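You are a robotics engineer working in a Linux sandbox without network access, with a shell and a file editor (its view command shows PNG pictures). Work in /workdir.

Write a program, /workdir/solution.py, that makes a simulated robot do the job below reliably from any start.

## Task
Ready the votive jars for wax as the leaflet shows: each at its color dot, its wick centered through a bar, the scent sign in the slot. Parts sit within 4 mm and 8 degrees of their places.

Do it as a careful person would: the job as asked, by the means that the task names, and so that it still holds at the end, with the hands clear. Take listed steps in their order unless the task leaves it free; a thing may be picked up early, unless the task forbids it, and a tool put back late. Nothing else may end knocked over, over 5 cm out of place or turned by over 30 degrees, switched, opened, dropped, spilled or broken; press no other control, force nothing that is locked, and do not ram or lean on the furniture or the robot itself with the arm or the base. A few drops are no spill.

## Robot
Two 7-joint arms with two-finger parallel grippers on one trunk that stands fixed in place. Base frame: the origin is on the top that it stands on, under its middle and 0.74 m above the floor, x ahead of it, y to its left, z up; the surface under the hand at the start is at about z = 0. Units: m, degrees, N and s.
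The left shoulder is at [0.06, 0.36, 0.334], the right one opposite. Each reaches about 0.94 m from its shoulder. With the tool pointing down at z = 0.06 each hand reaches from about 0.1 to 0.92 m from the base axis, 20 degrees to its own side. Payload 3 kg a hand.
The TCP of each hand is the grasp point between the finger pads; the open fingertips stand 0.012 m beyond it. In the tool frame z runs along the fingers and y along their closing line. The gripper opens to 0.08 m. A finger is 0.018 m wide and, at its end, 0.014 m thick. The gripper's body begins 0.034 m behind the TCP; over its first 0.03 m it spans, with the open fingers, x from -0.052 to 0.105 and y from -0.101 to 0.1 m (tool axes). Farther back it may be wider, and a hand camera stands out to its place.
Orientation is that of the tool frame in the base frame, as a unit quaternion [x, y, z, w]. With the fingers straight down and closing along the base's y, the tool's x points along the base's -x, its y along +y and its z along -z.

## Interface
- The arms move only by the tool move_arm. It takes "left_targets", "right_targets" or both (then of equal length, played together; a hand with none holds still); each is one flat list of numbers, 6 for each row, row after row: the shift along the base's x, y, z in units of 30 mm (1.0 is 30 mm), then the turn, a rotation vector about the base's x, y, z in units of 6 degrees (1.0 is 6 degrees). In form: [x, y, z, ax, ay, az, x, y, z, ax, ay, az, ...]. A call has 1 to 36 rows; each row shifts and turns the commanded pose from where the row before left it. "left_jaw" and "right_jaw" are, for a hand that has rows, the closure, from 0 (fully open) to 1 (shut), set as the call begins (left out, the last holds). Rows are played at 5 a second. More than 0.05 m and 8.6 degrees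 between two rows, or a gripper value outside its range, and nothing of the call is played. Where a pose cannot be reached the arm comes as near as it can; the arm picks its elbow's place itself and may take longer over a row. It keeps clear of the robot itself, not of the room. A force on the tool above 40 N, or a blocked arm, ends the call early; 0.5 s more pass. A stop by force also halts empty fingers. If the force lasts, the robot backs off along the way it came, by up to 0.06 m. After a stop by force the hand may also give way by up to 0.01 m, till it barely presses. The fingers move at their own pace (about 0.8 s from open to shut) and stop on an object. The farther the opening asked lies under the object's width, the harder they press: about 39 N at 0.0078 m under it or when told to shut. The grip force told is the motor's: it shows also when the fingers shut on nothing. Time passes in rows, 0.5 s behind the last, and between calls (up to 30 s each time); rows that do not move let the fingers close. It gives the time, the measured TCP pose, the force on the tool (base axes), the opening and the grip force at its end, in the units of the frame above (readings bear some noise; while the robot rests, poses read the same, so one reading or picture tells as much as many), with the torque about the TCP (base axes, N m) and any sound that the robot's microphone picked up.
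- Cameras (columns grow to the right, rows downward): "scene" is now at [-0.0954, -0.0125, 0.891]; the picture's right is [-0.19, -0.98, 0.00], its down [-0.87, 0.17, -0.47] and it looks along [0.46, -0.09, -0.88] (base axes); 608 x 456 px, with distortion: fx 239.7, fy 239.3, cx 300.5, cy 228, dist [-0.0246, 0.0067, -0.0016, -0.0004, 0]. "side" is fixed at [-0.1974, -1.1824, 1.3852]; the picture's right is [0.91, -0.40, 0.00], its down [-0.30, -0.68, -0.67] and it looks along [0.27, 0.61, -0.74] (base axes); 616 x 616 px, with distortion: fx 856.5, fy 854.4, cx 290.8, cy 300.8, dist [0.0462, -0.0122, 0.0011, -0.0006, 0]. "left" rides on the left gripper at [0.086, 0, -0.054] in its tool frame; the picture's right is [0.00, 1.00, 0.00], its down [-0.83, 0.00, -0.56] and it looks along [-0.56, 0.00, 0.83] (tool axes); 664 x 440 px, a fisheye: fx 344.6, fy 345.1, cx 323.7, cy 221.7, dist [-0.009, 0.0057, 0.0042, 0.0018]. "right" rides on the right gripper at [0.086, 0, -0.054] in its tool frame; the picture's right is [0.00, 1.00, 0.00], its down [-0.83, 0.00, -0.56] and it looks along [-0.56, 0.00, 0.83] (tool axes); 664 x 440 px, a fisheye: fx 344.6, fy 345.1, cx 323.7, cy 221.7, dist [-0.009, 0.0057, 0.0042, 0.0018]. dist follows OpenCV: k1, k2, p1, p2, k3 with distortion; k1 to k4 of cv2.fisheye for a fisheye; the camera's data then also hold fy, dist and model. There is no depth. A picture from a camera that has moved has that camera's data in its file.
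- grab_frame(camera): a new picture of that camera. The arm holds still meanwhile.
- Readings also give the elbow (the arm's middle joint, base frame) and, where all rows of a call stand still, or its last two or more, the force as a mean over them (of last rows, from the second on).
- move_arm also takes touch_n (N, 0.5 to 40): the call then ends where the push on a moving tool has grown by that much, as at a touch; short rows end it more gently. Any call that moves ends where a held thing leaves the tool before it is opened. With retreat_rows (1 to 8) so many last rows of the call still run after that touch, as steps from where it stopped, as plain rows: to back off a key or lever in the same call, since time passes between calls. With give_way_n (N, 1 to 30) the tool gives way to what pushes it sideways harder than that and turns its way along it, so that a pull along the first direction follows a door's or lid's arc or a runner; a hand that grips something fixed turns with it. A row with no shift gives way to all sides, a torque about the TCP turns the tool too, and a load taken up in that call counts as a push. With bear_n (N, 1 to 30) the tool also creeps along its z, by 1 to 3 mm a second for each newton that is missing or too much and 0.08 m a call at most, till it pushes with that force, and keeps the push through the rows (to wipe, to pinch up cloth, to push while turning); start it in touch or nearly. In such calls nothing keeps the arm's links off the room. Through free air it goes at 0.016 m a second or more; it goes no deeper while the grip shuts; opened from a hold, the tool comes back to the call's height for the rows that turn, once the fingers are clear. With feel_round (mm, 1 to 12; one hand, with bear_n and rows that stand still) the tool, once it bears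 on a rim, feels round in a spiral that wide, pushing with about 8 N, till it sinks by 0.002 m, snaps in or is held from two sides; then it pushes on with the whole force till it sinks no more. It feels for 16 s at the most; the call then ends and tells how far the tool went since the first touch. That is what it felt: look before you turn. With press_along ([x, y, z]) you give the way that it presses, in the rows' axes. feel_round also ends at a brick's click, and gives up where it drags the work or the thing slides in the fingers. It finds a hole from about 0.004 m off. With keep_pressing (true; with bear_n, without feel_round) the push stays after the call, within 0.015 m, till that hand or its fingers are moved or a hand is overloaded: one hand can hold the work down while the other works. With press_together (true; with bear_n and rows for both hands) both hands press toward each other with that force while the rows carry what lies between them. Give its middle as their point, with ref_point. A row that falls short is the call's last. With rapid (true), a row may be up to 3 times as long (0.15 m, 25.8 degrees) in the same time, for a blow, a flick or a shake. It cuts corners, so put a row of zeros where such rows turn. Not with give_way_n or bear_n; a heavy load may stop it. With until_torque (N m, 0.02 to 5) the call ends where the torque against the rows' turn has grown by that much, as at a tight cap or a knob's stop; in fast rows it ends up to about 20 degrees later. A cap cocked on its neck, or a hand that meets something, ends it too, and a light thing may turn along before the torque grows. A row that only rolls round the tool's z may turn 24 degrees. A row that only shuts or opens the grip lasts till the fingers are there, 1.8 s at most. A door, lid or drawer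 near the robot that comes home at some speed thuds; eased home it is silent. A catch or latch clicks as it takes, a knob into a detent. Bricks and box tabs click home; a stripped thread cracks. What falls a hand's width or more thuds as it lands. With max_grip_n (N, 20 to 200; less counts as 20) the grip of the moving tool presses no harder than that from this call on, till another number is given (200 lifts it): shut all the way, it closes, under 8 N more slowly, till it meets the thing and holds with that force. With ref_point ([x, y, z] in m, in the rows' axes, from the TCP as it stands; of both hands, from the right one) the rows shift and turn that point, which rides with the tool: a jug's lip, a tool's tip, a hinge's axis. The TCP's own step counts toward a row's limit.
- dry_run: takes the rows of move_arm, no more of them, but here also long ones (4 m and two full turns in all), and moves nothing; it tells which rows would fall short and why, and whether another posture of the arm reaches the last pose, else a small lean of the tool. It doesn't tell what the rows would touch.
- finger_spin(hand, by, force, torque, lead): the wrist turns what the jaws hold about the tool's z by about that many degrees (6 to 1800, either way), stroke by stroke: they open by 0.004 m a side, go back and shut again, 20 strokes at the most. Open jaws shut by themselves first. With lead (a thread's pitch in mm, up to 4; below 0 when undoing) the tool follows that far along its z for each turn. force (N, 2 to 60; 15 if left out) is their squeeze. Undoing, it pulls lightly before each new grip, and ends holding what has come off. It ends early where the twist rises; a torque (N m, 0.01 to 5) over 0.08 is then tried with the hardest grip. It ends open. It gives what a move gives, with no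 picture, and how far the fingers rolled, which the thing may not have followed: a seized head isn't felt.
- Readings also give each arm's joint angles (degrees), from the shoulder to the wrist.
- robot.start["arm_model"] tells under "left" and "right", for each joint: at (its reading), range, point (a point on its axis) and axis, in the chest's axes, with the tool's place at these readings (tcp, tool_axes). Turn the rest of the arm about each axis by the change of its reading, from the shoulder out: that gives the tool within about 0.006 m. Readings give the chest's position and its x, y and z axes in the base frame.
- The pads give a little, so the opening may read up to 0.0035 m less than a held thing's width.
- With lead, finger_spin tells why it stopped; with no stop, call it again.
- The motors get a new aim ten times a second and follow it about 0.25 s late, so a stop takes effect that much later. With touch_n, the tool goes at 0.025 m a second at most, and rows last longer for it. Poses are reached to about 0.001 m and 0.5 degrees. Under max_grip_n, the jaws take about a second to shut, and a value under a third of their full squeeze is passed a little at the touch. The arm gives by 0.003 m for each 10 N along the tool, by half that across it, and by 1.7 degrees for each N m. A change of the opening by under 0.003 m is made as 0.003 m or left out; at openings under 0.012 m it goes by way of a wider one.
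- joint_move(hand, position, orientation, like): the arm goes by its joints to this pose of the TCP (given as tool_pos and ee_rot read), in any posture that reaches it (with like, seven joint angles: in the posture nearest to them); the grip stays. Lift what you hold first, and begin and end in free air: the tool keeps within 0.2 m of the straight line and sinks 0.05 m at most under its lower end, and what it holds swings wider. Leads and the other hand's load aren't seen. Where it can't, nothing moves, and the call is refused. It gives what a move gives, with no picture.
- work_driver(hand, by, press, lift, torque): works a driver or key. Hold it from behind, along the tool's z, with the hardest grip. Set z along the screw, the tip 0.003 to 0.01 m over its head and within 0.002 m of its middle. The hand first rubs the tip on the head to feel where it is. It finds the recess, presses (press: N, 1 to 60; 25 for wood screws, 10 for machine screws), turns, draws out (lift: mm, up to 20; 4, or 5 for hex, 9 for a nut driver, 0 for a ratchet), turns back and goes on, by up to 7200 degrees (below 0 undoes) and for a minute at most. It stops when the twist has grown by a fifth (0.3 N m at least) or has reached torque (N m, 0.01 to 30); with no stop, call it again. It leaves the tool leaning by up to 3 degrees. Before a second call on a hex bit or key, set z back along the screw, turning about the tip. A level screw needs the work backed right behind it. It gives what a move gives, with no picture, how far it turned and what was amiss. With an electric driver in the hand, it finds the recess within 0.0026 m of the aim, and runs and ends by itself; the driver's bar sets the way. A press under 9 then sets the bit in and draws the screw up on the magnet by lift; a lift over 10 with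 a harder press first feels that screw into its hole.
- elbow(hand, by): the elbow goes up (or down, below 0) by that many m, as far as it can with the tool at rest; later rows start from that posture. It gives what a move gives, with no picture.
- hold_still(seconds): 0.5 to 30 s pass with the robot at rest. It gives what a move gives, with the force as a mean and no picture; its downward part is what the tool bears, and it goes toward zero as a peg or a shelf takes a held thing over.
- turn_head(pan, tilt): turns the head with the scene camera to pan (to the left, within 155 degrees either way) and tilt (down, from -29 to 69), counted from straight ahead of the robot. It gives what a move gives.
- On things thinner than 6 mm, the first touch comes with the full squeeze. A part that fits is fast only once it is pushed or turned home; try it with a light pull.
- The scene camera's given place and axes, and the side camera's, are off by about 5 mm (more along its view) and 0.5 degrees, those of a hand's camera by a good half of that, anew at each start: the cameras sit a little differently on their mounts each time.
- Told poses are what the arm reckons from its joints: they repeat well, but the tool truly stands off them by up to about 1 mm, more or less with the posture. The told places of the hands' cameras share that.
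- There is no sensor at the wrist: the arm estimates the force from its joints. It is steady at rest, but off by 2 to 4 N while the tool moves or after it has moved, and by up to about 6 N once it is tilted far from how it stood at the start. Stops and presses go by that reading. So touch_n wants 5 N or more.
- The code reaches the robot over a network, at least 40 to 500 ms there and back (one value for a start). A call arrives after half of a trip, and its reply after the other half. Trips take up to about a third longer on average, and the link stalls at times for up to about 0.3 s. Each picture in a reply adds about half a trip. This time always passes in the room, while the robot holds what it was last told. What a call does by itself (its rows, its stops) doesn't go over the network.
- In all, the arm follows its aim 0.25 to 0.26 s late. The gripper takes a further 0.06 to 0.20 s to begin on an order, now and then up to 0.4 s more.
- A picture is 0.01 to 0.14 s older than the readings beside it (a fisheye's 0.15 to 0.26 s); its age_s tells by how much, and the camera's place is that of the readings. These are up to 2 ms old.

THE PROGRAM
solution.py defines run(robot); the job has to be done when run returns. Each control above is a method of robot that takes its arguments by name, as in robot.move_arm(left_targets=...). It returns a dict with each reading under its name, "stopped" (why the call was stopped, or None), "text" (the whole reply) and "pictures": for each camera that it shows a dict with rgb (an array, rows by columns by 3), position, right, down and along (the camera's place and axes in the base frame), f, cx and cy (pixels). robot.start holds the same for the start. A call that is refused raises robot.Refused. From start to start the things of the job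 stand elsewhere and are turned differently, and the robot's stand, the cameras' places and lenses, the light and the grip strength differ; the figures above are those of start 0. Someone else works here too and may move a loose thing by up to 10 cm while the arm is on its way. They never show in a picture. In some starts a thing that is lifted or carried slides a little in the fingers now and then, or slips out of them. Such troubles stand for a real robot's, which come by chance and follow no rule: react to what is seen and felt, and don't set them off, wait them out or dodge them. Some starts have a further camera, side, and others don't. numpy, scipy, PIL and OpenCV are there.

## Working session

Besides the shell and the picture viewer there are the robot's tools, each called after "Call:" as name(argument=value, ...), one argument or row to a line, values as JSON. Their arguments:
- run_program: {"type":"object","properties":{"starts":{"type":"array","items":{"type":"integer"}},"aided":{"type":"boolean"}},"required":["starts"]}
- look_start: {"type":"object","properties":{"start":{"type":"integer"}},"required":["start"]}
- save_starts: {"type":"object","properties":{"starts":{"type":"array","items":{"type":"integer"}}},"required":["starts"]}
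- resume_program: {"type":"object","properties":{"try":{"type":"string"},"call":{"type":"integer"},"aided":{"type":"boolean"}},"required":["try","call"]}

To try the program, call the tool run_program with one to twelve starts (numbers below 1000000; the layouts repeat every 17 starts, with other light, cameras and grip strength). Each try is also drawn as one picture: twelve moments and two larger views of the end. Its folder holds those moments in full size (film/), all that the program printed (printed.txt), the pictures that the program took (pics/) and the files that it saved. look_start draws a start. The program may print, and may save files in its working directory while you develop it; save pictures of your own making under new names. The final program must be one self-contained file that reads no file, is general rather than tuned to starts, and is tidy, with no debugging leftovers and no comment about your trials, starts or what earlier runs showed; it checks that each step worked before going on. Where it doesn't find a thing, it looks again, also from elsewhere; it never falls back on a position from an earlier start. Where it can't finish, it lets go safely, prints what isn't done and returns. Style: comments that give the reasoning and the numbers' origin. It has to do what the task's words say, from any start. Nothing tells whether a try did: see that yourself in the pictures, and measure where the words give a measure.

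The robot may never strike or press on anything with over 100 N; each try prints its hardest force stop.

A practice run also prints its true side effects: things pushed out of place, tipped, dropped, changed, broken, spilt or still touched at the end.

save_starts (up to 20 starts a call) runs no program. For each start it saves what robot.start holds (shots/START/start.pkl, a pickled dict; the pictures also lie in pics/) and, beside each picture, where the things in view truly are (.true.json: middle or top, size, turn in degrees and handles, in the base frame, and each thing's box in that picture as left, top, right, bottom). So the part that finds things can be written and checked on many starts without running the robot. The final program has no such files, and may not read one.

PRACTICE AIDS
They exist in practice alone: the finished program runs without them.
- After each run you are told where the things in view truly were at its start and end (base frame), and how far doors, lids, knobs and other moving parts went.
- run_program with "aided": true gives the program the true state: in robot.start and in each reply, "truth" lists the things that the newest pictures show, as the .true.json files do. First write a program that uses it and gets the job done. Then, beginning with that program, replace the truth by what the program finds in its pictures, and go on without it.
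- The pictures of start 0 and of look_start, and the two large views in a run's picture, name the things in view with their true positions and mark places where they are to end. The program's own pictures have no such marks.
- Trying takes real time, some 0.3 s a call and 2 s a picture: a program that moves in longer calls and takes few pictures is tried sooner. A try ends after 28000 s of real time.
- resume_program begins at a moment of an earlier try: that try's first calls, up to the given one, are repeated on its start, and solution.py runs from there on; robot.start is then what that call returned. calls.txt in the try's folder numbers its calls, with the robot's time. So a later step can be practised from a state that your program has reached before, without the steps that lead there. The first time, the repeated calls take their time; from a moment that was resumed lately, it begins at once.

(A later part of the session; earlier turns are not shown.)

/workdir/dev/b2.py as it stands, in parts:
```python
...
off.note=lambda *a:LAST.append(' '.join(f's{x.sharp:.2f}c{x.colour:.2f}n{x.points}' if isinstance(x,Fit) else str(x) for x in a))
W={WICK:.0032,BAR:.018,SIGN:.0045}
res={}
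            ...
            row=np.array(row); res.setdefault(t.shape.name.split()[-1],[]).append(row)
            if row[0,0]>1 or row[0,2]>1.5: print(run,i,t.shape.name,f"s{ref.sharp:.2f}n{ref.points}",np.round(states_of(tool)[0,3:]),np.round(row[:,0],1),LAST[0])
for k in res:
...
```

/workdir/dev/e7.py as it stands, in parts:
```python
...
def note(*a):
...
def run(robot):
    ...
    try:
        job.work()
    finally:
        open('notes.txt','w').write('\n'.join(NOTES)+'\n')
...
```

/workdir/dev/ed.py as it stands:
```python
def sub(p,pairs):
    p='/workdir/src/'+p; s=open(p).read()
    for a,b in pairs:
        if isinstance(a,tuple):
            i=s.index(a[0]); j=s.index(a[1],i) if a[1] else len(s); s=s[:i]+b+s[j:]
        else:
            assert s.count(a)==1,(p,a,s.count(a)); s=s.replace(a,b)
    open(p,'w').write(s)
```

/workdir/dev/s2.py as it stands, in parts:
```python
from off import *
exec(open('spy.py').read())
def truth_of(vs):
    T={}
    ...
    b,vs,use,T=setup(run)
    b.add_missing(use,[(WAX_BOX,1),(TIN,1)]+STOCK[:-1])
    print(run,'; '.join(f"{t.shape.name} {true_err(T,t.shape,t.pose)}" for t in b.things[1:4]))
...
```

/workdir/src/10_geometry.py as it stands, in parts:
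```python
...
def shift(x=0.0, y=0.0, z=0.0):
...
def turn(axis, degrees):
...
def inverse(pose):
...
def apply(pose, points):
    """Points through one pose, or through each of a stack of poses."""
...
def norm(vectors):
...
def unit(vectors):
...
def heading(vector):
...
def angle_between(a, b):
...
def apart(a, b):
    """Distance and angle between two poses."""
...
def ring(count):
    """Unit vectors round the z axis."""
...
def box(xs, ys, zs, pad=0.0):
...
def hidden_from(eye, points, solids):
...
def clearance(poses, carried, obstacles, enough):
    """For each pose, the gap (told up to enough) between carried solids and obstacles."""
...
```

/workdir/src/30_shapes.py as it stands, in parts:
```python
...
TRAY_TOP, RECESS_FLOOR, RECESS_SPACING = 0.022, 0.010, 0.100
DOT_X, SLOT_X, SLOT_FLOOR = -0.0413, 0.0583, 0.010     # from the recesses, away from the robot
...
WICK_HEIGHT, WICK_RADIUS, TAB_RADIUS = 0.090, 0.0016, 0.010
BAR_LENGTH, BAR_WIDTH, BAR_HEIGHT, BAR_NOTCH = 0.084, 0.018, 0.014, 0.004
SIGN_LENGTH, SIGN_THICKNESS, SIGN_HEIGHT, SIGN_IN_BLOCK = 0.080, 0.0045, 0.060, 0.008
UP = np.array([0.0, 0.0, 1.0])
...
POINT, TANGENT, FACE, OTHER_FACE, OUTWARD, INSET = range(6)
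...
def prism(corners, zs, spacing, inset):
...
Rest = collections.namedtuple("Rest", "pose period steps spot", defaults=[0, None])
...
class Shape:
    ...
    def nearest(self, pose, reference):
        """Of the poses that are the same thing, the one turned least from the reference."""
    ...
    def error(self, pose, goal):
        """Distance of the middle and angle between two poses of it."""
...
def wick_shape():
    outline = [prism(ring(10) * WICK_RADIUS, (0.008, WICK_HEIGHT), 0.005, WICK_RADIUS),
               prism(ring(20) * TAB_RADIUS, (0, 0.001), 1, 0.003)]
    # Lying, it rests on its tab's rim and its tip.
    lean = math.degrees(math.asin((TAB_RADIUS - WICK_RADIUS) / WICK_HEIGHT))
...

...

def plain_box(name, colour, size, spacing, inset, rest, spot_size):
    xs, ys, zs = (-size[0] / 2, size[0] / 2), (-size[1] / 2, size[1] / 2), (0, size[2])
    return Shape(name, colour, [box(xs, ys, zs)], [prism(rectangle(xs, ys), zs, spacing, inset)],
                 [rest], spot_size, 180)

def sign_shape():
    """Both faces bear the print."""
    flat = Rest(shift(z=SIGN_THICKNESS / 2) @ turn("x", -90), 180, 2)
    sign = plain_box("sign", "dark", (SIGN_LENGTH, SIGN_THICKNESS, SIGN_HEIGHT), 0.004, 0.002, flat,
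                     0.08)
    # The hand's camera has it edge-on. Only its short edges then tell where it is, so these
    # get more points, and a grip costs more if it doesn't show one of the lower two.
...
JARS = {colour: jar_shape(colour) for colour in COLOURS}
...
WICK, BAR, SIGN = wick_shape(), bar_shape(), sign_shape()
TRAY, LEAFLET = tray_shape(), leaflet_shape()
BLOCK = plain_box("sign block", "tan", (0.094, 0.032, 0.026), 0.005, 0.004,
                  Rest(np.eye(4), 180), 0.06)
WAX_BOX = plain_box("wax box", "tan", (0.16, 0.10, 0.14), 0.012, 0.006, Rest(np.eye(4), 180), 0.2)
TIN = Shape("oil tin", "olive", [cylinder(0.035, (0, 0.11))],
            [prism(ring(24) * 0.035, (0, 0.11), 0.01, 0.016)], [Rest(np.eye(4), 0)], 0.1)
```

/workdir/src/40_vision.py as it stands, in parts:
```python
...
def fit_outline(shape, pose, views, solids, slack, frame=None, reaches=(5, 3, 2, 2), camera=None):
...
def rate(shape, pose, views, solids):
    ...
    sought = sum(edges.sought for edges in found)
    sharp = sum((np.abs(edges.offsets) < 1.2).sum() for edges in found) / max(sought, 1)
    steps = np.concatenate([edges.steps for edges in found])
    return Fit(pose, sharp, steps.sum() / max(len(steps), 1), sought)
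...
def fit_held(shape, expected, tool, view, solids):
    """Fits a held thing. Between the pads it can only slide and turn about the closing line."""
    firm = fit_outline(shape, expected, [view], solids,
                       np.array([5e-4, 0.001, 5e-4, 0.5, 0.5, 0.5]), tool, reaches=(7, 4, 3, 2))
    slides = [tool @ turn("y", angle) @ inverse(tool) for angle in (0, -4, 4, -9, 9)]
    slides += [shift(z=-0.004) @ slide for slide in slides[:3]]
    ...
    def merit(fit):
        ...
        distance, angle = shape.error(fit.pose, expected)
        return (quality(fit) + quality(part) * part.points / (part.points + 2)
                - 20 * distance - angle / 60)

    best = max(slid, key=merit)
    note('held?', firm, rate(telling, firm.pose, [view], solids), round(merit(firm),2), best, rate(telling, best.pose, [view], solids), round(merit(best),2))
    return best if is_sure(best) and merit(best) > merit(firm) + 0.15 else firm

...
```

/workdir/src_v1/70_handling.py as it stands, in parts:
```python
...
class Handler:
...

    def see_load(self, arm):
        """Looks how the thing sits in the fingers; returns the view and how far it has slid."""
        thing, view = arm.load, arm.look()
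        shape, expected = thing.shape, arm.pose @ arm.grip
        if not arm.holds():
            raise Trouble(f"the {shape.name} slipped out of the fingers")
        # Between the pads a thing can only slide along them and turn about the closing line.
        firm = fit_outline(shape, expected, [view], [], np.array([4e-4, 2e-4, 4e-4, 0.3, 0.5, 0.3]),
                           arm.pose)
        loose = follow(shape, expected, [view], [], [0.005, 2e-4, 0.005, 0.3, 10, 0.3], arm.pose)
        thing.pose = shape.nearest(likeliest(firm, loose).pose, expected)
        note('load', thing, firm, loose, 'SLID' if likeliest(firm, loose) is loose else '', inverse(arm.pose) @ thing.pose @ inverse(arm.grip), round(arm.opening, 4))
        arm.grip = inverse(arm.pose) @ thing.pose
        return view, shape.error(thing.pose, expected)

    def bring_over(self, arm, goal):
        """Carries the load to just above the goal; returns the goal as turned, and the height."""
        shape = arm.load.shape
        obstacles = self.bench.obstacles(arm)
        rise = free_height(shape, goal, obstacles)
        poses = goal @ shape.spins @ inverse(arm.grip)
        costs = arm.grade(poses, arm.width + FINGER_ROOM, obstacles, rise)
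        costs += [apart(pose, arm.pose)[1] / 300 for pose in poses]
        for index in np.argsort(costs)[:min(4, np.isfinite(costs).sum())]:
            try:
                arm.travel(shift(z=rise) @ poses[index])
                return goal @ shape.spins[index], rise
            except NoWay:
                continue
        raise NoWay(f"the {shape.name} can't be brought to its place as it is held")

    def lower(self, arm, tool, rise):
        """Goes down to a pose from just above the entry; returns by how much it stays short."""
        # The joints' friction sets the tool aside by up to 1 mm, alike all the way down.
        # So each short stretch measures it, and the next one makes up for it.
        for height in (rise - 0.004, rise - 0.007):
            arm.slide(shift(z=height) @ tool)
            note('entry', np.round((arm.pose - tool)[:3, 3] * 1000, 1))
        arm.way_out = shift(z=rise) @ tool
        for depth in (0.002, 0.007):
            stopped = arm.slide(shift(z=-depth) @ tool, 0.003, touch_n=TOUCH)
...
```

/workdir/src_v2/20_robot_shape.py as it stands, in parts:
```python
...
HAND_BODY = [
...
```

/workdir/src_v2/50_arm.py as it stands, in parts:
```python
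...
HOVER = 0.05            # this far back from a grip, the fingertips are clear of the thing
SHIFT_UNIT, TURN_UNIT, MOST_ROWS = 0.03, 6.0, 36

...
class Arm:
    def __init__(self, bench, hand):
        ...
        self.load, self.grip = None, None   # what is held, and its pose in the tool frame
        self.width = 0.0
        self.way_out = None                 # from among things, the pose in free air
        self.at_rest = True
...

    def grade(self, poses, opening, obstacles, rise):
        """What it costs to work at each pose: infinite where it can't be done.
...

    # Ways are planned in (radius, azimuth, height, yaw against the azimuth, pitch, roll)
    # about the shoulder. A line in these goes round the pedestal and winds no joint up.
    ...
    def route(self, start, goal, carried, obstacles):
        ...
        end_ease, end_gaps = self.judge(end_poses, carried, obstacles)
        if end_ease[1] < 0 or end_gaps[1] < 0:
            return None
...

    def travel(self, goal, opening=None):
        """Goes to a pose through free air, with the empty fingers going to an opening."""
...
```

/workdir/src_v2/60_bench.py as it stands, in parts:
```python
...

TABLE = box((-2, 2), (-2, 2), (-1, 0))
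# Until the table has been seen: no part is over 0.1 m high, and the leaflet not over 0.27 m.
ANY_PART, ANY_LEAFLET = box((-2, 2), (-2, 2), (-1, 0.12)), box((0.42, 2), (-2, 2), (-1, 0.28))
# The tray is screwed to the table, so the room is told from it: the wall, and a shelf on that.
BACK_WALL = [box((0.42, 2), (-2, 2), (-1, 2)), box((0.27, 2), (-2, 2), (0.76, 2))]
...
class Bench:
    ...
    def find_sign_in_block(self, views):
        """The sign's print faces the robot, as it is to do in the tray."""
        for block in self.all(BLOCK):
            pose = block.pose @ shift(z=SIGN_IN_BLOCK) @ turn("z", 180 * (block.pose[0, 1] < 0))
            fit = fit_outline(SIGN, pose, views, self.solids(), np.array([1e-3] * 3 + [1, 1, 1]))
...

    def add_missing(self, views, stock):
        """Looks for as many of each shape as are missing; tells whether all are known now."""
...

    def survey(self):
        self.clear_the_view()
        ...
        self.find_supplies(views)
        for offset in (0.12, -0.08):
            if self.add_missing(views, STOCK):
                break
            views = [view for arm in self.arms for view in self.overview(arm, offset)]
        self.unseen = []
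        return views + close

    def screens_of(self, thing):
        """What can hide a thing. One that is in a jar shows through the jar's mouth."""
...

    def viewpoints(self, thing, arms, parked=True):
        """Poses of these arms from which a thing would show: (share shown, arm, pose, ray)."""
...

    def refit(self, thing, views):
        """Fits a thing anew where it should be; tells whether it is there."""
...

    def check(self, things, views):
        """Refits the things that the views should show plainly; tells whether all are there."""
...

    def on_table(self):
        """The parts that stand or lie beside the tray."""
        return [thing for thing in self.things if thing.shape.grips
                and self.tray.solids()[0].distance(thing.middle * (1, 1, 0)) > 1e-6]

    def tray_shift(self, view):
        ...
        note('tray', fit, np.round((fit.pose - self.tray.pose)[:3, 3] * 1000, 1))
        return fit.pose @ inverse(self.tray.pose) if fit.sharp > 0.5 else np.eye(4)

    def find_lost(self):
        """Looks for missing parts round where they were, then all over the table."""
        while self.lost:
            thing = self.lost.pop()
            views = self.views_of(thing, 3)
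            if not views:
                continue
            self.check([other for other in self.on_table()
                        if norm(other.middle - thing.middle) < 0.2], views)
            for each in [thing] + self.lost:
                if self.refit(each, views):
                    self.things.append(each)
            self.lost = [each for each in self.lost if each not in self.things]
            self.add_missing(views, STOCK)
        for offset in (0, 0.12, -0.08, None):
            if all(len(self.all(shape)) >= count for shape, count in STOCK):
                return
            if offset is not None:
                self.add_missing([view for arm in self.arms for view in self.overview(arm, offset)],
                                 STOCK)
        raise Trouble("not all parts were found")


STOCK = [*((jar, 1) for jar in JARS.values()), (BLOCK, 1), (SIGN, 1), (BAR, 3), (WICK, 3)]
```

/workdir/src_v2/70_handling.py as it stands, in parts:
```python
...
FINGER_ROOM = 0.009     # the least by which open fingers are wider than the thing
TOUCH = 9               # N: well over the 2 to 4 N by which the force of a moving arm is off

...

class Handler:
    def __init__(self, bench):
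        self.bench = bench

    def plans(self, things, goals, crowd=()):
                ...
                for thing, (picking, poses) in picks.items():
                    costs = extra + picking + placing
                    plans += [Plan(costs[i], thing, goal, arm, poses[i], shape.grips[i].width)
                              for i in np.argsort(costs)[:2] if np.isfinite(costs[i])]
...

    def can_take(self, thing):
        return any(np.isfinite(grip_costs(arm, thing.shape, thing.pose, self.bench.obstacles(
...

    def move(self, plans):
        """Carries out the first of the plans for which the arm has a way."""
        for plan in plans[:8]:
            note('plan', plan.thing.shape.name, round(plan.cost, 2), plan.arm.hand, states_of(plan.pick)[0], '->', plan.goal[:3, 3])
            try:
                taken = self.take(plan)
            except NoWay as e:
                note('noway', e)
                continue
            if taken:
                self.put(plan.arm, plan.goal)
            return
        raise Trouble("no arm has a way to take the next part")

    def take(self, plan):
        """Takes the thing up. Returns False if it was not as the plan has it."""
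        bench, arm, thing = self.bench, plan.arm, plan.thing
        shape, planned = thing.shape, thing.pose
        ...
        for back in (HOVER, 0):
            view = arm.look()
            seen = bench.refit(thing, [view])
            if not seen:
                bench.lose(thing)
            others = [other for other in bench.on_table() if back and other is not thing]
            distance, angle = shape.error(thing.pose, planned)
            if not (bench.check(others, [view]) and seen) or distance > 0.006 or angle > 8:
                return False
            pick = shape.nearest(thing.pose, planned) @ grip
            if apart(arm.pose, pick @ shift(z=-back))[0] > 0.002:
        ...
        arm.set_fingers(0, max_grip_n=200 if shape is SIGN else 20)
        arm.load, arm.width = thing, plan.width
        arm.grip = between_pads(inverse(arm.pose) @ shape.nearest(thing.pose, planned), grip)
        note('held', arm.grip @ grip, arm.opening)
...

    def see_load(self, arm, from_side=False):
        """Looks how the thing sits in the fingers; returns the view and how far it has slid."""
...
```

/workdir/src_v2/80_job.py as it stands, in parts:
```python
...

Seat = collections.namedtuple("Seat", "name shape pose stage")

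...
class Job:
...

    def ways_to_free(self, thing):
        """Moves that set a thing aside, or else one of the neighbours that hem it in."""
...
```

View /workdir/v/m.png

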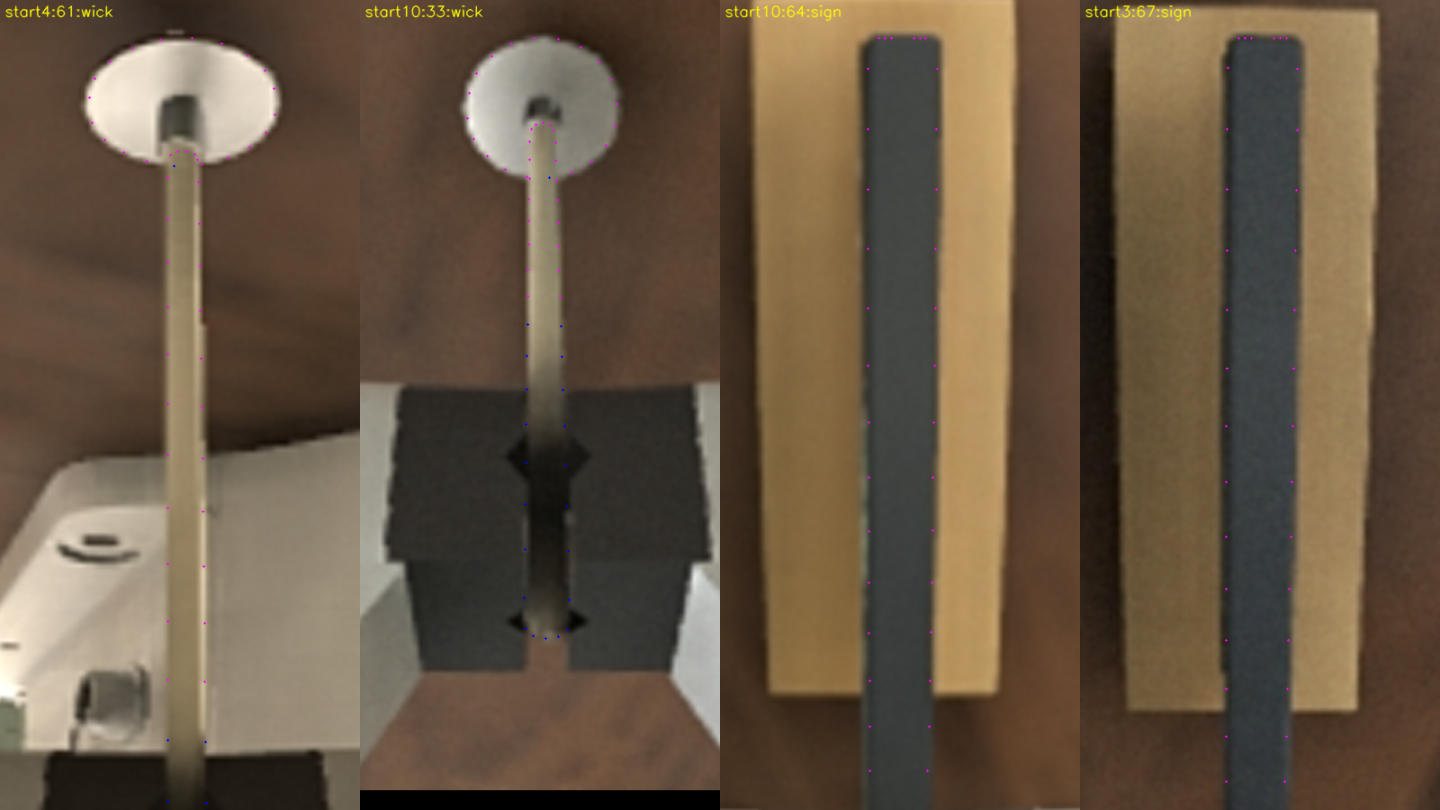

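```bash
cd /workdir/dev; python3 - <<'E'
from ed import sub
sub('30_shapes.py',[("0.080, 0.0045, 0.060","0.080, 0.005, 0.060"),
('''    outline = [prism(ring(10) * WICK_RADIUS, (0.008, WICK_HEIGHT), 0.005, WICK_RADIUS),
               prism(ring(20) * TAB_RADIUS, (0, 0.001), 1, 0.003)]
''','''    # The stem's foot is hidden in a collar on the tab.
    stem = prism(ring(10) * WICK_RADIUS, (0.008, WICK_HEIGHT), 0.005, WICK_RADIUS)
    outline = [stem[stem[:, POINT, 2] > 0.009], prism(ring(20) * TAB_RADIUS, (0, 0.001), 1, 0.003)]
''')])
sub('40_vision.py',[
('''    sharp = sum((np.abs(edges.offsets) < 1.2).sum() for edges in found) / max(sought, 1)
''','''    offsets = np.concatenate([edges.offsets for edges in found])
    # Blur and glare may make it look larger or smaller all round, by about half a pixel.
    bias = np.clip(offsets.sum() / (len(offsets) + 1), -0.5, 0.5)
    sharp = (np.abs(offsets - bias) < 1.2).sum() / max(sought, 1)
'''),
("quality(part) * part.points / (part.points + 2)","part.sharp * part.points / (part.points + 2)")])
E
sed -i 's/SIGN:.0045/SIGN:.005/; s/if row\[0,0\]>1 or row\[0,2\]>1.5:/if row[0,0]>1 or row[0,2]>1.5 or (row[:3,0].max()>3 and t.shape is not SIGN):/; s/LAST\[0\])/LAST[row[:3,0].argmax()])/' b2.py
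time python3 b2.py 013_start0 013_start2 013_start3 013_start4 013_start10 012_start3 012_start4
```

```text
013_start0 38 wick s0.65n20 [-15.  31.  -0.] [ 0.1  6.6  6.6  0.1  0.8  0.6 12. ] held? s0.52c0.36n33 s0.36c0.27n11 0.98 s0.75c0.00n20 s0.88c0.45n8 1.34
013_start0 58 wick s0.76n38 [165. -60.   0.] [ 0.2  1.5  4.2  1.3  1.2  1.5 10.1] held? s0.62c-0.15n40 s0.50c0.32n10 0.93 s0.71c-0.09n42 s0.80c0.71n10 1.28
013_start0 59 wick s0.53n38 [165. -60.   0.] [ 0.   5.5  4.   0.6  1.7  1.1 10.6] held? s0.53c-0.09n38 s0.50c0.70n10 0.89 s0.65c-0.04n37 s0.80c0.73n10 1.23
013_start2 49 wick s0.89n18 [ 1. 30. -0.] [0.1 0.2 6.7 0.7 0.7 0.6 0.5] held? s0.46c0.02n13 s0.57c0.03n7 0.89 s1.00c1.00n4 s1.00c1.00n2 1.74
013_start3 43 wick s0.91n44 [-180.  -30.   -0.] [2.4 2.4 2.9 2.  4.4 1.5 4.7] held? s0.59c0.27n44 s0.27c-0.27n11 0.95 s1.00c0.60n41 s1.00c0.90n9 2.02
013_start4 24 amber jar s0.97n76 [15. 30. -0.] [0.1 3.7 0.1 0.1 0.1 0.1 0.1] held? s0.86c0.24n83 s0.81c0.00n27 1.71 s0.96c0.22n76 s0.89c0.00n27 1.81
013_start10 28 amber jar s1.00n66 [14. 45.  1.] [0.1 3.1 3.8 0.1 0.  0.4 2.1] held? s0.98c1.00n65 s0.96c1.00n27 2.37 s1.00c1.00n66 s1.00c1.00n27 2.37
013_start10 29 amber jar s0.99n68 [15. 45. -0.] [0.2 3.1 3.8 0.  2.8 0.2 2.6] held? s1.00c0.38n68 s1.00c0.89n27 2.11 s1.00c0.38n68 s1.00c0.89n27 2.06
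013_start10 43 wick s1.00n4 [-15.  15.  -1.] [ 0.1  5.8  5.7  0.8  2.7  2.4 11.4] held? s0.80c1.00n5 s1.00c1.00n3 1.89 s1.00c1.00n5 s1.00c1.00n3 2.04
012_start3 41 wick s0.80n45 [-165.  -30.   -0.] [1.7 1.7 2.7 2.1 4.2 0.7 3.2] held? s0.44c-0.05n45 s0.25c-0.33n12 0.62 s0.88c0.37n41 s1.00c0.94n9 1.79
012_start4 39 wick s0.00n0 [30. 45. -0.] [ 0.   5.8  5.8  0.   2.1  2.1 11.5] held? s0.00c0.00n0 s0.00c0.00n0 -0.0 s0.00c0.00n0 s0.00c0.00n0 -0.0
012_start4 40 wick s0.00n0 [30. 46.  0.] [ 0.   4.8  5.8  0.   2.1  2.1 13. ] held? s0.00c0.00n0 s0.00c0.00n0 -0.0 s1.00c0.05n3 s1.00c0.05n3 1.42
jar 43
   xy med [0.  0.  0.  0.  0.  0.1 0. ] p90 [0.1 1.9 0.3 0.1 0.1 0.3 0.3] max [0.3 3.7 3.8 0.3 2.8 0.4 2.6]
   z med [0. 0. 0. 0. 0. 0. 0.] p90 [0.1 0.2 0.  0.4 0.1 0.1 0.2] max [1.3 1.4 1.4 1.6 1.4 1.4 1.5]
   ang med [0.  0.1 0.1 0.  0.  0.1 0.1] p90 [0.4 1.8 0.6 0.4 0.5 0.4 0.7] max [0.6 3.4 3.7 0.7 2.7 0.7 3. ]
wick 42
   xy med [0.1 0.3 0.7 0.9 0.6 0.6 0.7] p90 [ 0.3  4.6  5.6  1.9  2.1  1.5 10.5] max [ 2.4  6.6  6.7  2.1  4.4  2.4 13. ]
   z med [0.  0.5 0.5 2.5 1.1 1.  1.7] p90 [0.3 2.5 2.6 3.1 2.1 1.8 2.7] max [2.3 2.8 3.3 4.4 3.9 3.4 4.1]
   ang med [0.1 0.6 0.9 0.6 0.9 0.9 0.8] p90 [0.5 3.5 3.9 1.4 1.4 1.4 8. ] max [1.3 4.6 4.4 2.3 4.  2.1 8.7]
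bar 28
   xy med [0.  0.1 0.1 0.1 0.1 0.  0.1] p90 [0.1 0.2 0.3 0.5 0.2 0.1 0.3] max [0.1 0.3 0.7 1.2 1.5 0.1 0.3]
   z med [0.1 0.1 0.1 0.2 0.2 0.1 0.2] p90 [0.2 0.3 0.2 0.9 0.6 0.2 0.5] max [0.4 0.5 1.5 2.4 2.  0.5 0.7]
   ang med [0.1 0.2 0.3 0.1 0.1 0.1 0.2] p90 [0.2 1.3 3.6 0.4 0.5 0.4 1. ] max [0.9 3.6 3.7 2.3 0.8 1.  1.8]
sign 13
   xy med [0.  2.1 3.6 0.2 0.5 0.7 2.9] p90 [0.1 3.9 3.9 0.2 2.5 2.  6. ] max [0.1 3.9 3.9 0.3 2.6 2.3 6.2]
   z med [0.  1.7 2.  3.  0.2 0.3 3.3] p90 [0.1 2.3 2.2 3.  0.7 2.5 4.5] max [0.1 2.3 3.3 3.  0.8 3.3 6.3]
   ang med [0.  2.9 3.9 0.1 0.2 0.6 4.5] p90 [0.1 3.9 3.9 0.1 0.5 1.5 5.4] max [0.1 3.9 3.9 0.1 0.7 2.2 6.9]
real	2m53.803s
user	3m59.972s
sys	0m4.090s
```

```bash
cd /workdir/dev; python3 - <<'E'
from ed import sub
sub('30_shapes.py',[
('''    flat = Rest(shift(z=SIGN_THICKNESS / 2) @ turn("x", -90), 180, 2)
    sign = plain_box("sign", "dark", (SIGN_LENGTH, SIGN_THICKNESS, SIGN_HEIGHT), 0.004, 0.002, flat,
                     0.08)
''','''    flat = Rest(shift(z=SIGN_THICKNESS / 2) @ turn("x", -90), 180, 2)
    sign = plain_box("sign", "dark", (SIGN_LENGTH, SIGN_THICKNESS, SIGN_HEIGHT), 0.004, 0.002, 0.08,
                     [flat])
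'''),
("def plain_box(name, colour, size, spacing, inset, rest, spot_size):","def plain_box(name, colour, size, spacing, inset, spot_size, other_rests=()):"),
("[rest], spot_size, 180)","[Rest(np.eye(4), 180), *other_rests], spot_size, 180)"),
('''0.005, 0.004,
                  Rest(np.eye(4), 180), 0.06)''',"0.005, 0.004, 0.06)"),
("0.012, 0.006, Rest(np.eye(4), 180), 0.2)","0.012, 0.006, 0.2)"),
])
sub('40_vision.py',[
(("    firm = fit_outline(shape, expected, [view], solids,","    slides = [tool @"),'''    firm = [fit_outline(shape, expected, [view], solids,
                        np.array([5e-4, 0.001, 5e-4, 0.5, 0.5, 0.5]), tool, (reach, 3, 2))
            for reach in (3, 7)]
'''),
("    best = max(slid, key=merit)\n","    firm, best = max(firm, key=merit), max(slid, key=merit)\n"),
("    note('held?', firm, rate(telling, firm.pose, [view], solids), round(merit(firm),2), best, rate(telling, best.pose, [view], solids), round(merit(best),2))\n",
 "    if merit(best) > merit(firm) + 0.1: note('held?', firm, round(merit(firm),2), best, round(merit(best),2))\n"),
])
sub('50_arm.py',[
("        self.width = 0.0\n","        self.width, self.source = 0.0, None     # the width held, and where the load stood\n"),
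(("    def grade(self","    # Ways are planned in"),'''    def grade(self, poses, opening, obstacles, rise, planning=True):
        """What it costs to work at each pose: infinite where it can't be done.

        An empty hand comes and goes along its fingers; a load goes straight up or down by rise.
        A plan keeps some room in reserve, since a thing is never held just as planned.
        """
        # Fingers at most 65 degrees from straight down, closing nearly level.
        down, least_ease, least_gap = (0.42, 0.05, 0.003) if planning else (0.25, -0.1, 0.0005)
        costs = np.where((-poses[:, 2, 2] > down) & (np.abs(poses[:, 2, 1]) < 0.3), 0, np.inf)
        for up, back in ((0, 0), (0, HOVER), (rise, 0), (0, HOVER / 2), (rise / 2, 0)):
            index = np.flatnonzero(np.isfinite(costs))
            if not len(index):
                break
            trial = shift(z=up) @ poses[index] @ shift(z=-back)
            ease, gaps = self.judge(trial, HAND_BODY, obstacles, 0.02)
            tips = clearance(trial, fingers(opening), obstacles, 0.005)
            cost = 1.5 * (1 - ease) ** 2 + 2.5 * (1 - gaps / 0.02) ** 2 + (1 - tips / 0.005) ** 2 / 2
            cost[(ease < least_ease) | (gaps < least_gap) | (tips < least_gap - 0.0023)] = np.inf
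            costs[index] = np.maximum(costs[index], cost)
        return costs

'''),
("if end_ease[1] < 0 or end_gaps[1] < 0:","if end_ease[1] < -0.1 or end_gaps[1] < 0:"),
('''    def travel(self, goal, opening=None):''','''    def rise_clear(self):
        """Goes straight up till the hand is above anything that may stand on the table."""
        self.come_out()
        lowest = min(apply(self.pose @ solid.pose, solid.samples)[:, 2].min() - solid.pad
                     for solid in self.carried())
        if lowest < PARTS_HEIGHT + TRAVEL_GAP:
            self.slide(shift(z=PARTS_HEIGHT + TRAVEL_GAP - lowest) @ self.pose)

    def travel(self, goal, opening=None):'''),
("SHIFT_UNIT, TURN_UNIT, MOST_ROWS","PARTS_HEIGHT = 0.12     # no part reaches higher, even a wick that stands on the tray\nSHIFT_UNIT, TURN_UNIT, MOST_ROWS"),
])
sub('60_bench.py',[
(("# Until the table has been seen: no part","# The tray is screwed"),'''# Where things may be that have not been seen. The leaflet is 0.27 m high.
ANY_PART = box((-2, 2), (-2, 2), (-1, PARTS_HEIGHT))
ANY_LEAFLET = box((0.42, 2), (-2, 2), (-1, 0.28))
'''),
('''        """The sign's print faces the robot, as it is to do in the tray."""
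''',''),
(' @ turn("z", 180 * (block.pose[0, 1] < 0))',''),
(("    def viewpoints(self","    def refit("),'''    def viewpoints(self, thing):
        """Poses of the arms from which a thing would show, with the other arm parked."""
        points, result = apply(thing.pose, thing.shape.outline[::3, POINT]), []
        screens = self.screens_of(thing) + HEAD_POST
        screens += [solid for arm in self.arms for solid in arm.model.pedestal]
        for arm in self.arms:
            reach = heading(thing.middle - arm.model.shoulder)
            poses = np.array([arm.pose_to_see(thing.middle, distance, reach + yaw, pitch)
                              for distance in (0.24, 0.3, 0.37) for pitch in (-20, 0, 20, 40)
                              for yaw in range(-150, 151, 25)])
            ease, gaps = arm.judge(poses, HAND_BODY + fingers(0), self.obstacles(arm, parked=True))
            for index in np.flatnonzero((gaps > 0.02) & (ease > 0.2)):
                eye = (poses[index] @ arm.mount)[:3, 3]
                share = 1 - hidden_from(eye, points, screens).mean()
                merit = share - norm(eye - thing.middle) - 0.2 * (1 - ease[index])
                result.append(Viewpoint(merit, arm, poses[index], unit(thing.middle - eye)))
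        return result

    def views_of(self, thing, count):
        """Views of a thing, or of where it was, from directions far apart."""
        viewpoints, views = self.viewpoints(thing), []

        def merit(point):
            angles = [angle_between(point.ray, thing.middle - view.pose[:3, 3]) for view in views]
            return (point.merit + min(angles + [50]) / 60 - 0.3 * apart(point.pose, point.arm.pose)[0]
                    - 0.3 * (not self.other(point.arm).is_parked))

        for _ in range(count):
            tries = (self.look_from(point.arm, point.pose)
                     for point in sorted(viewpoints, key=merit, reverse=True)[:6])
            views += list(itertools.islice(filter(None, tries), 1))
        return views

'''),
(("    def check(self, things, views):","    def on_table"),'''    def check(self, things, views, least=40):
        """Refits the things of which the views should show that many points.

        Tells whether all of those are there.
        """
        count = len(self.lost)
        for thing in things:
            near = [view for view in views if norm(thing.middle - view.pose[:3, 3]) < 0.4]
            if (near and rate(thing.shape, thing.pose, near, self.screens_of(thing)).points > least
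                    and not self.refit(thing, near)):
                self.lose(thing)
        return len(self.lost) == count

    def parts(self):
        return [thing for thing in self.things if thing.shape.grips]

'''),
("        return [thing for thing in self.things if thing.shape.grips\n                and self.tray","        return [thing for thing in self.parts()\n                if self.tray"),
("if fit.sharp > 0.5 else np.eye(4)","if fit.sharp > 0.6 and fit.points > 25 else np.eye(4)"),
(("    def find_lost(self):","STOCK = "),'''    def find_lost(self):
        """Looks for missing parts round where they were, then all over the table."""
        for arm in self.arms:
            arm.rise_clear()
        self.unseen = [ANY_PART]
        while self.lost:
            thing = self.lost.pop()
            views = self.views_of(thing, 4)
            if not views:
                continue
            self.check([other for other in self.parts()
                        if norm(other.middle - thing.middle) < 0.2], views)
            for each in [thing] + self.lost:
                if self.refit(each, views):
                    self.things.append(each)
            self.lost = [each for each in self.lost if each not in self.things]
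            self.add_missing(views, STOCK)
        for offset in (0, 0.12, -0.08):
            if self.missing():
                self.add_missing([view for arm in self.arms for view in self.overview(arm, offset)],
                                 STOCK)
        self.unseen = []


'''),
(("    def add_missing(self","    def survey("),'''    def missing(self):
        return {shape: count - len(self.all(shape)) for shape, count in STOCK.items()
                if len(self.all(shape)) < count}

    def add_missing(self, views):
        """Looks for as many of each shape as are missing."""
        for shape, count in self.missing().items():
            fits = self.find_sign_in_block(views) if shape is SIGN else []
            fits = fits or search(shape, views, self.solids() + self.shut_off, count)
            self.things += [Thing(shape, fit.pose) for fit in fits]
            self.known_ys += [fit.pose[1, 3] for fit in fits if shape.grips]
            for fit in fits: note('found', Thing(shape, fit.pose), fit)

'''),
(("        for offset in (0.12, -0.08):\n            if self.add_missing","    def screens_of"),'''        self.add_missing(views)
        self.unseen = []
        return views + close

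'''),
("            self.add_missing(views, STOCK)\n","            self.add_missing(views)\n"),
('''        for offset in (0, 0.12, -0.08):
            if self.missing():
                self.add_missing([view for arm in self.arms for view in self.overview(arm, offset)],
                                 STOCK)
''','''        for offset in (0.12, -0.08, 0):
            if self.missing():
                self.add_missing([view for arm in self.arms for view in self.overview(arm, offset)])
'''),
(("\n\nSTOCK = ",None),""),
("TABLE = box((-2, 2), (-2, 2), (-1, 0))\n","STOCK = {**dict.fromkeys(JARS.values(), 1), BLOCK: 1, SIGN: 1, BAR: 3, WICK: 3}\nTABLE = box((-2, 2), (-2, 2), (-1, 0))\n"),
])
sub('70_handling.py',[
("TOUCH = 9 ",'''# Where a thing is tried, in mm from its place along its own x and y, till it goes in.
TRIES = ((0, 0), (0, 0), (0, 1), (0, -1), (2.5, 0), (-2.5, 0))
TOUCH = 9 '''),
('''class Handler:
    def __init__(self, bench):
        self.bench = bench
''','''def way_down(rise):
    """A thing's poses, from its place, on the way down from just above the entry."""
    # The joints' friction sets the tool aside by up to 1 mm, alike all the way down.
    # So each short stretch measures it, and the next one makes up for it.
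    return [shift(z=height) for height in (rise - 0.004, rise - 0.007, -0.002, -0.007)]


def way_into_slot(end, depth):
    """The sign's poses on its way into a slot that has no chamfer and 1 mm to spare at each end.

    The corner under the fingers goes in first, well inside the slot. It then goes along to
    the slot's end, and from there the other corner is sure to fit.
    """
    corner = shift(end * SIGN_LENGTH / 2)
    steps = ((-0.002, depth + 0.006, 5), (-0.002, depth + 0.003, 5), (-0.002, depth - 0.005, 5),
             (0.0015, depth - 0.005, 5), (0.0015, depth - 0.008, 0), (0, -0.007, 0))
    return [shift(end * along, 0, height) @ corner @ turn("y", end * lean) @ inverse(corner)
            for along, height, lean in steps]


class Handler:
    def __init__(self, bench):
        self.bench = bench
        self.failed_picks = []
'''),
('''                    costs = extra + picking + placing
''','''                    costs = extra + picking + placing + self.mistrust(poses)
'''),
('''    def can_take(self''','''    def mistrust(self, poses):
        """What has just gone wrong is tried again only when there is little else."""
        return sum(1.5 * (norm((poses - pick)[:, :3, 3]) < 0.02) * ((poses * pick)[:, :3, :3].sum((1, 2)) > 2.8)
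                   for pick in self.failed_picks)

    def can_take(self'''),
(("    def move(self, plans):","    def take("),'''    def move(self, plans):
        """Carries out the first of the plans for which the arm has a way."""
        for plan in plans[:8]:
            note('plan', plan.thing.shape.name, round(plan.cost, 2), plan.arm.hand, states_of(plan.pick)[0], '->', plan.goal[:3, 3])
            self.failed_picks.append(plan.pick)
            try:
                taken = self.take(plan)
            except NoWay as e:
                note('noway', e)
                continue
            if taken:
                self.put(plan.arm, plan.goal)
                self.failed_picks.pop()
            return
        raise Trouble("no arm has a way to take the next part")

'''),
(("            view = arm.look()\n            seen = bench.refit","            pick = shape.nearest"),'''            view = arm.look()
            others = [other for other in bench.on_table() if back and other is not thing]
            seen = [bench.check([thing], [view], 15), bench.check(others, [view])]
            distance, angle = shape.error(thing.pose, planned)
            if not all(seen) or distance > 0.006 or angle > 8:
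                return False
'''),
("        arm.load, arm.width = thing, plan.width\n","        arm.load, arm.width, arm.source = thing, plan.width, thing.pose\n"),
(("    def see_load(self",None),'''    def see_load(self, arm):
        """Looks how the thing sits in the fingers; returns the view and how far it has slid."""
        thing, view = arm.load, arm.look()
        if not arm.holds():
            raise Trouble(f"the {thing.shape.name} slipped out of the fingers")
        expected = arm.pose @ arm.grip
        fit = fit_held(thing.shape, expected, arm.pose, view, self.bench.solids([thing]))
        thing.pose = thing.shape.nearest(fit.pose, expected)
        note('load', thing, fit, 'SLID' if thing.shape.error(thing.pose, expected)[0] > .002 else '', inverse(arm.pose) @ thing.pose @ inverse(arm.grip), round(arm.opening, 4))
        arm.grip = inverse(arm.pose) @ thing.pose
        return view, thing.shape.error(thing.pose, expected)

    def bring_over(self, arm, goal):
        """Carries the load to just above the goal; returns the goal as turned, and the height."""
        shape = arm.load.shape
        obstacles = self.bench.obstacles(arm)
        rise = free_height(shape, goal, obstacles)
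        poses = goal @ shape.spins @ inverse(arm.grip)
        costs = arm.grade(poses, arm.width + FINGER_ROOM, obstacles, rise, planning=False)
        costs += [apart(pose, arm.pose)[1] / 300 for pose in poses]
        for index in np.argsort(costs)[:min(4, np.isfinite(costs).sum())]:
            with contextlib.suppress(NoWay):
                arm.travel(shift(z=rise) @ poses[index])
                return goal @ shape.spins[index], rise
        raise NoWay(f"the {shape.name} can't be brought to its place as it is held")

    def lower(self, arm, aim, rise):
        """Lowers the load till it touches; returns by how much it stays above its aim."""
        to_tool = inverse(arm.grip)
        arm.way_out = shift(z=rise) @ aim @ to_tool
        poses = np.array(way_down(rise)) @ aim @ to_tool
        if arm.load.shape is SIGN and aim[2, 3] > 0.005:
            leaning = aim @ way_into_slot(np.sign(to_tool[0, 3]) or 1, TRAY_TOP - SLOT_FLOOR) @ to_tool
            if arm.judge(leaning[:-1], HAND_BODY, self.bench.obstacles(arm))[1].min() > 0:
                poses = leaning
        for pose in poses:
            stopped = arm.slide(pose, 0.002, touch_n=TOUCH)
            note('down', np.round((arm.pose @ arm.grip - aim)[:3, 3] * 1000, 1), stopped and stopped[:50], arm.reading('wrist_force'))
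            if stopped:
                break
        return (arm.pose @ arm.grip - aim)[2, 3]

    def put(self, arm, goal):
        bench, thing = self.bench, arm.load
        for offset in TRIES:
            for _ in range(4):
                aim, rise = self.bring_over(arm, goal)
                view, (distance, angle) = self.see_load(arm)
                if distance < 0.003 and angle < 3:
                    break
            if aim[2, 3] > 0.005:
                aim = bench.tray_shift(view) @ aim
            short = self.lower(arm, aim @ shift(*0.001 * np.array(offset)), rise)
            # After a touch the hand gives way by up to 4 mm; a rim stops it 10 mm or more short.
            if short < 0.006 or not arm.holds():
                break
            arm.come_out()
        else:
            raise Trouble(f"the {thing.shape.name} stops {1000 * short:.0f} mm above its place")
        if short > 0.001 and arm.holds():
            arm.slide(shift(z=-short) @ arm.pose, 0.002)
        self.let_go(arm)
        thing.pose, view = aim, arm.look()
        if not bench.refit(thing, [view]):
            bench.lose(thing)
        bench.check([other for other in bench.parts() if other is not thing
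                     and norm(other.middle - thing.middle) < 0.04], [view], 15)

    def let_go(self, arm):
        thing, obstacles = arm.load, self.bench.obstacles(arm)
        thing.pose, arm.load = arm.pose @ arm.grip, None
        arm.set_fingers(widest_opening(arm.pose, arm.width, obstacles))
        arm.way_out = arm.pose @ shift(z=-HOVER)
        arm.come_out()

    def empty_hand(self, arm):
        """Puts a load on a free place, else where it came from, else down where it is."""
        thing = arm.load
        if arm.holds():
            arm.come_out()
            rests = sorted(thing.shape.rests, key=lambda rest: rest.steps)
            for goal in [goal for rest in rests for goal in self.table_goals(thing, [rest])] + [arm.source]:
                with contextlib.suppress(NoWay):
                    return self.put(arm, goal)
            arm.slide(shift(z=-arm.pose[2, 3]) @ arm.pose, 0.004, touch_n=TOUCH)
        self.let_go(arm)
        # It is sought below where it left the fingers.
        thing.pose = shift(z=-thing.pose[2, 3]) @ thing.pose
        return self.bench.lose(thing)
'''),
])
sub('80_job.py',[
(("    def ways_to_free(self",None),'''    def in_the_way(self, seat):
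        """The parts that are in or over a seat, apart from those that it rests on."""
        below = [self.occupant(other) for other in self.seats if other.stage < seat.stage]
        poses = np.array([shift(z=height) @ seat.pose for height in np.arange(0, 0.1, 0.008)])
        return [thing for thing in self.bench.parts() if thing not in below
                and clearance(poses, seat.shape.solids, thing.solids(), 0.01).min() < 0.002]

    def ways_to_free(self, thing):
        """Moves that set a thing aside, or else one of the neighbours that hem it in."""
        bench = self.bench
        seated = [self.occupant(seat) for seat in self.seats if seat.stage == 0]
        neighbours = sorted((other for other in bench.parts() if other not in seated + [thing]
                             and norm(other.middle - thing.middle) < 0.2),
                            key=lambda other: norm(other.middle - thing.middle))
        for count in range(len(neighbours) + 1):
            with bench.imagining([each for each in bench.things if each not in neighbours[:count]]):
                is_free = self.handler.can_take(thing)
            if is_free and not count:
                return self.ways_aside(thing)
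            for other in reversed(neighbours[:count] if is_free else []):
                plans = self.ways_aside(other, [thing])
                if plans:
                    return plans
        return []

    def ways_ahead(self, stage):
        """What the hand could hardly get at beside the filled tray is moved while it can."""
        for shape in dict.fromkeys(seat.shape for seat in self.open_seats() if seat.stage > stage):
            for thing in self.loose(shape):
                if thing not in self.foreseen_things:
                    cost = self.later_cost(shape, thing.pose)
                    plans = self.ways_to_free(thing) if cost > 4.5 else []
                    if cost > 3: note('later', thing.shape.name, thing.middle, round(cost, 2), [round(p.cost, 2) for p in plans[:1]])
                    if plans and (np.isinf(cost) or plans[0].thing is thing and plans[0].cost < cost):
                        return plans
                    self.foreseen_things.append(thing)
        return []

    def next_plans(self):
        """The moves that may come next, best first."""
        stage = self.open_seats()[0].stage
        seats = [seat for seat in self.open_seats() if seat.stage == stage]
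        blockers = {id(seat.pose): self.in_the_way(seat) for seat in seats}
        shapes = [shape for shape in dict.fromkeys(seat.shape for seat in seats) if self.loose(shape)]
        plans = self.ways_ahead(stage) or [
            plan for shape in shapes for plan in self.handler.plans(self.loose(shape), self.goals(shape))
            if set(blockers[id(plan.goal)]) <= {plan.thing}]
        # The topmost of what is in the way goes first.
        hindering = sorted(itertools.chain(*blockers.values()), key=lambda thing: -thing.middle[2])
        for thing in hindering + [thing for shape in shapes for thing in self.loose(shape)]:
            plans = plans or self.ways_to_free(thing)
        return sorted(plans, key=lambda plan: plan.cost)

    def inspect(self):
        """Looks at the finished tray from several sides; tells whether all is still in place."""
        views = self.bench.views_of(self.occupant(self.seats[-1]), 3)
        return self.bench.check(self.bench.parts(), views, 15) and not self.open_seats()

    def empty_hands(self):
        for arm in self.bench.arms:
            if arm.load:
                self.handler.empty_hand(arm)

    def step(self):
        """Does the next thing that is needed; tells whether the job is done."""
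        bench = self.bench
        self.empty_hands()
        if bench.lost or bench.missing() and not any(
                self.loose(seat.shape) for seat in self.open_seats()[:1]):
            bench.find_lost()
        if not self.open_seats():
            return self.inspect()
        self.handler.move(self.next_plans())
        return False

    def work(self):
        self.seats = seats_on(*self.bench.survey())
        if self.bench.missing():
            self.bench.find_lost()
        troubles = 0
        for _ in range(MOST_STEPS):
            try:
                if self.step():
                    return
            except Trouble as trouble:
                note('TROUBLE', trouble)
                troubles += 1
                if troubles > MOST_TROUBLES:
                    raise
        raise Trouble("too many moves were needed")

    def stand_clear(self):
        """Empties the hands and takes them away from the work."""
        self.empty_hands()
        for arm in sorted(self.bench.arms, key=lambda arm: arm.is_parked):
            arm.rise_clear()
            arm.park()
'''),
("Seat = collections","MOST_STEPS, MOST_TROUBLES = 36, 3       # ten steps and a last look do it when all goes well\n\nSeat = collections"),
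])
sub('60_bench.py',[("        return views + close\n","        return self.tray.pose, views + close\n")])
s=open('e7.py').read()
s=s.replace("        job.work()\n","        try: job.work()\n        except Trouble as e: note('TROUBLE final',e)\n        note('END',[s.name for s in job.open_seats()])\n        job.stand_clear()\n")
open('e7.py','w').write(s)
s=open('s2.py').read().replace("b.add_missing(use,[(WAX_BOX,1),(TIN,1)]+STOCK[:-1])","b.find_supplies(use); b.add_missing(use)").replace("exec(open('spy.py').read())","exec(open('spy.py').read())\nimport off; off.note=lambda *a:None")
open('s2.py','w').write(s)
E
cat s6.py p1.py; ./build.sh
```

```text
# survey regression over logs
from s2 import *
for run in sys.argv[1:]:
    t0=time.time(); b,vs,use,T=setup(run)
    b.find_supplies(use); b.add_missing(use,STOCK)
    out=[]
    for t in b.things[1:]:
        e=true_err(T,t.shape,t.pose)
        if 'no truth' in e: out.append(f'{t.shape.name} {t.middle} no truth'); continue
        d=norm(np.array(e[4:e.index(']')].split(),float)); a,c=e.split(' t')[-1].split('/')
        if d>(8 if t.shape is LEAFLET else 3) or abs(int(a)-int(c))>3: out.append(t.shape.name+' '+e)
    print(run,len(b.things),'missing',[s.name for s,n in [(LEAFLET,1),(WAX_BOX,1),(TIN,1)]+STOCK if len(b.all(s))<n],'soy' if any('soy' in t['name'] for t in T) else 'nosoy',out,f'{time.time()-t0:.0f}s')
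# offline rehearsal of the planning, from a run's survey
from s2 import *
def note(*a):
    if a[0]=='later' and a[-1]>3: print('   ',*a)
class R: pass
def bench_for(run):
    b0,vs,use,T=setup(run); r=R(); r.start=START
    job=Job(r); b=job.bench; b.things=b0.things; b.tray=b0.tray; b.unseen=[]
    b.find_supplies(use); b.add_missing(use,STOCK)
    job.seats=seats_on(b.tray.pose,use)
    for a in b.arms:
        a.pose=a.parking_pose
        a.parked_solids=placed(HAND_BODY,a.pose)+[capsule(c,c+1e-3,r) for c,r in zip(a.model.posture(a.pose[None])['centres'][0],a.model.posture(a.pose[None])['radii'])]
    return job
import off,s2
off.note=note
if __name__=='__main__':
  for run in sys.argv[1:]:
    job=bench_for(run); b=job.bench; print(run,len(b.things)); t0=time.time()
    for k in range(18):
        if not job.open_seats(): break
        P=job.next_plans()
        if not P: print('  STUCK',[s.name for s in job.open_seats()]); break
        p=P[0]; s=states_of(p.pick)[0]
        print(f"  {p.thing.shape.name:9s} {p.cost:.2f} {p.arm.hand:5s} at {s[:3]} yaw {s[3]:.0f} pitch {s[4]:.0f}", f'ASIDE {p.goal[:3,3]}' if p.goal[2,3]<0.005 or not any(p.goal is x.pose for x in job.seats) else '', f'{time.time()-t0:.0f}s')
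        p.thing.pose=p.goal
        for a in b.arms: a.pose=p.pick if a is p.arm else a.parking_pose
```

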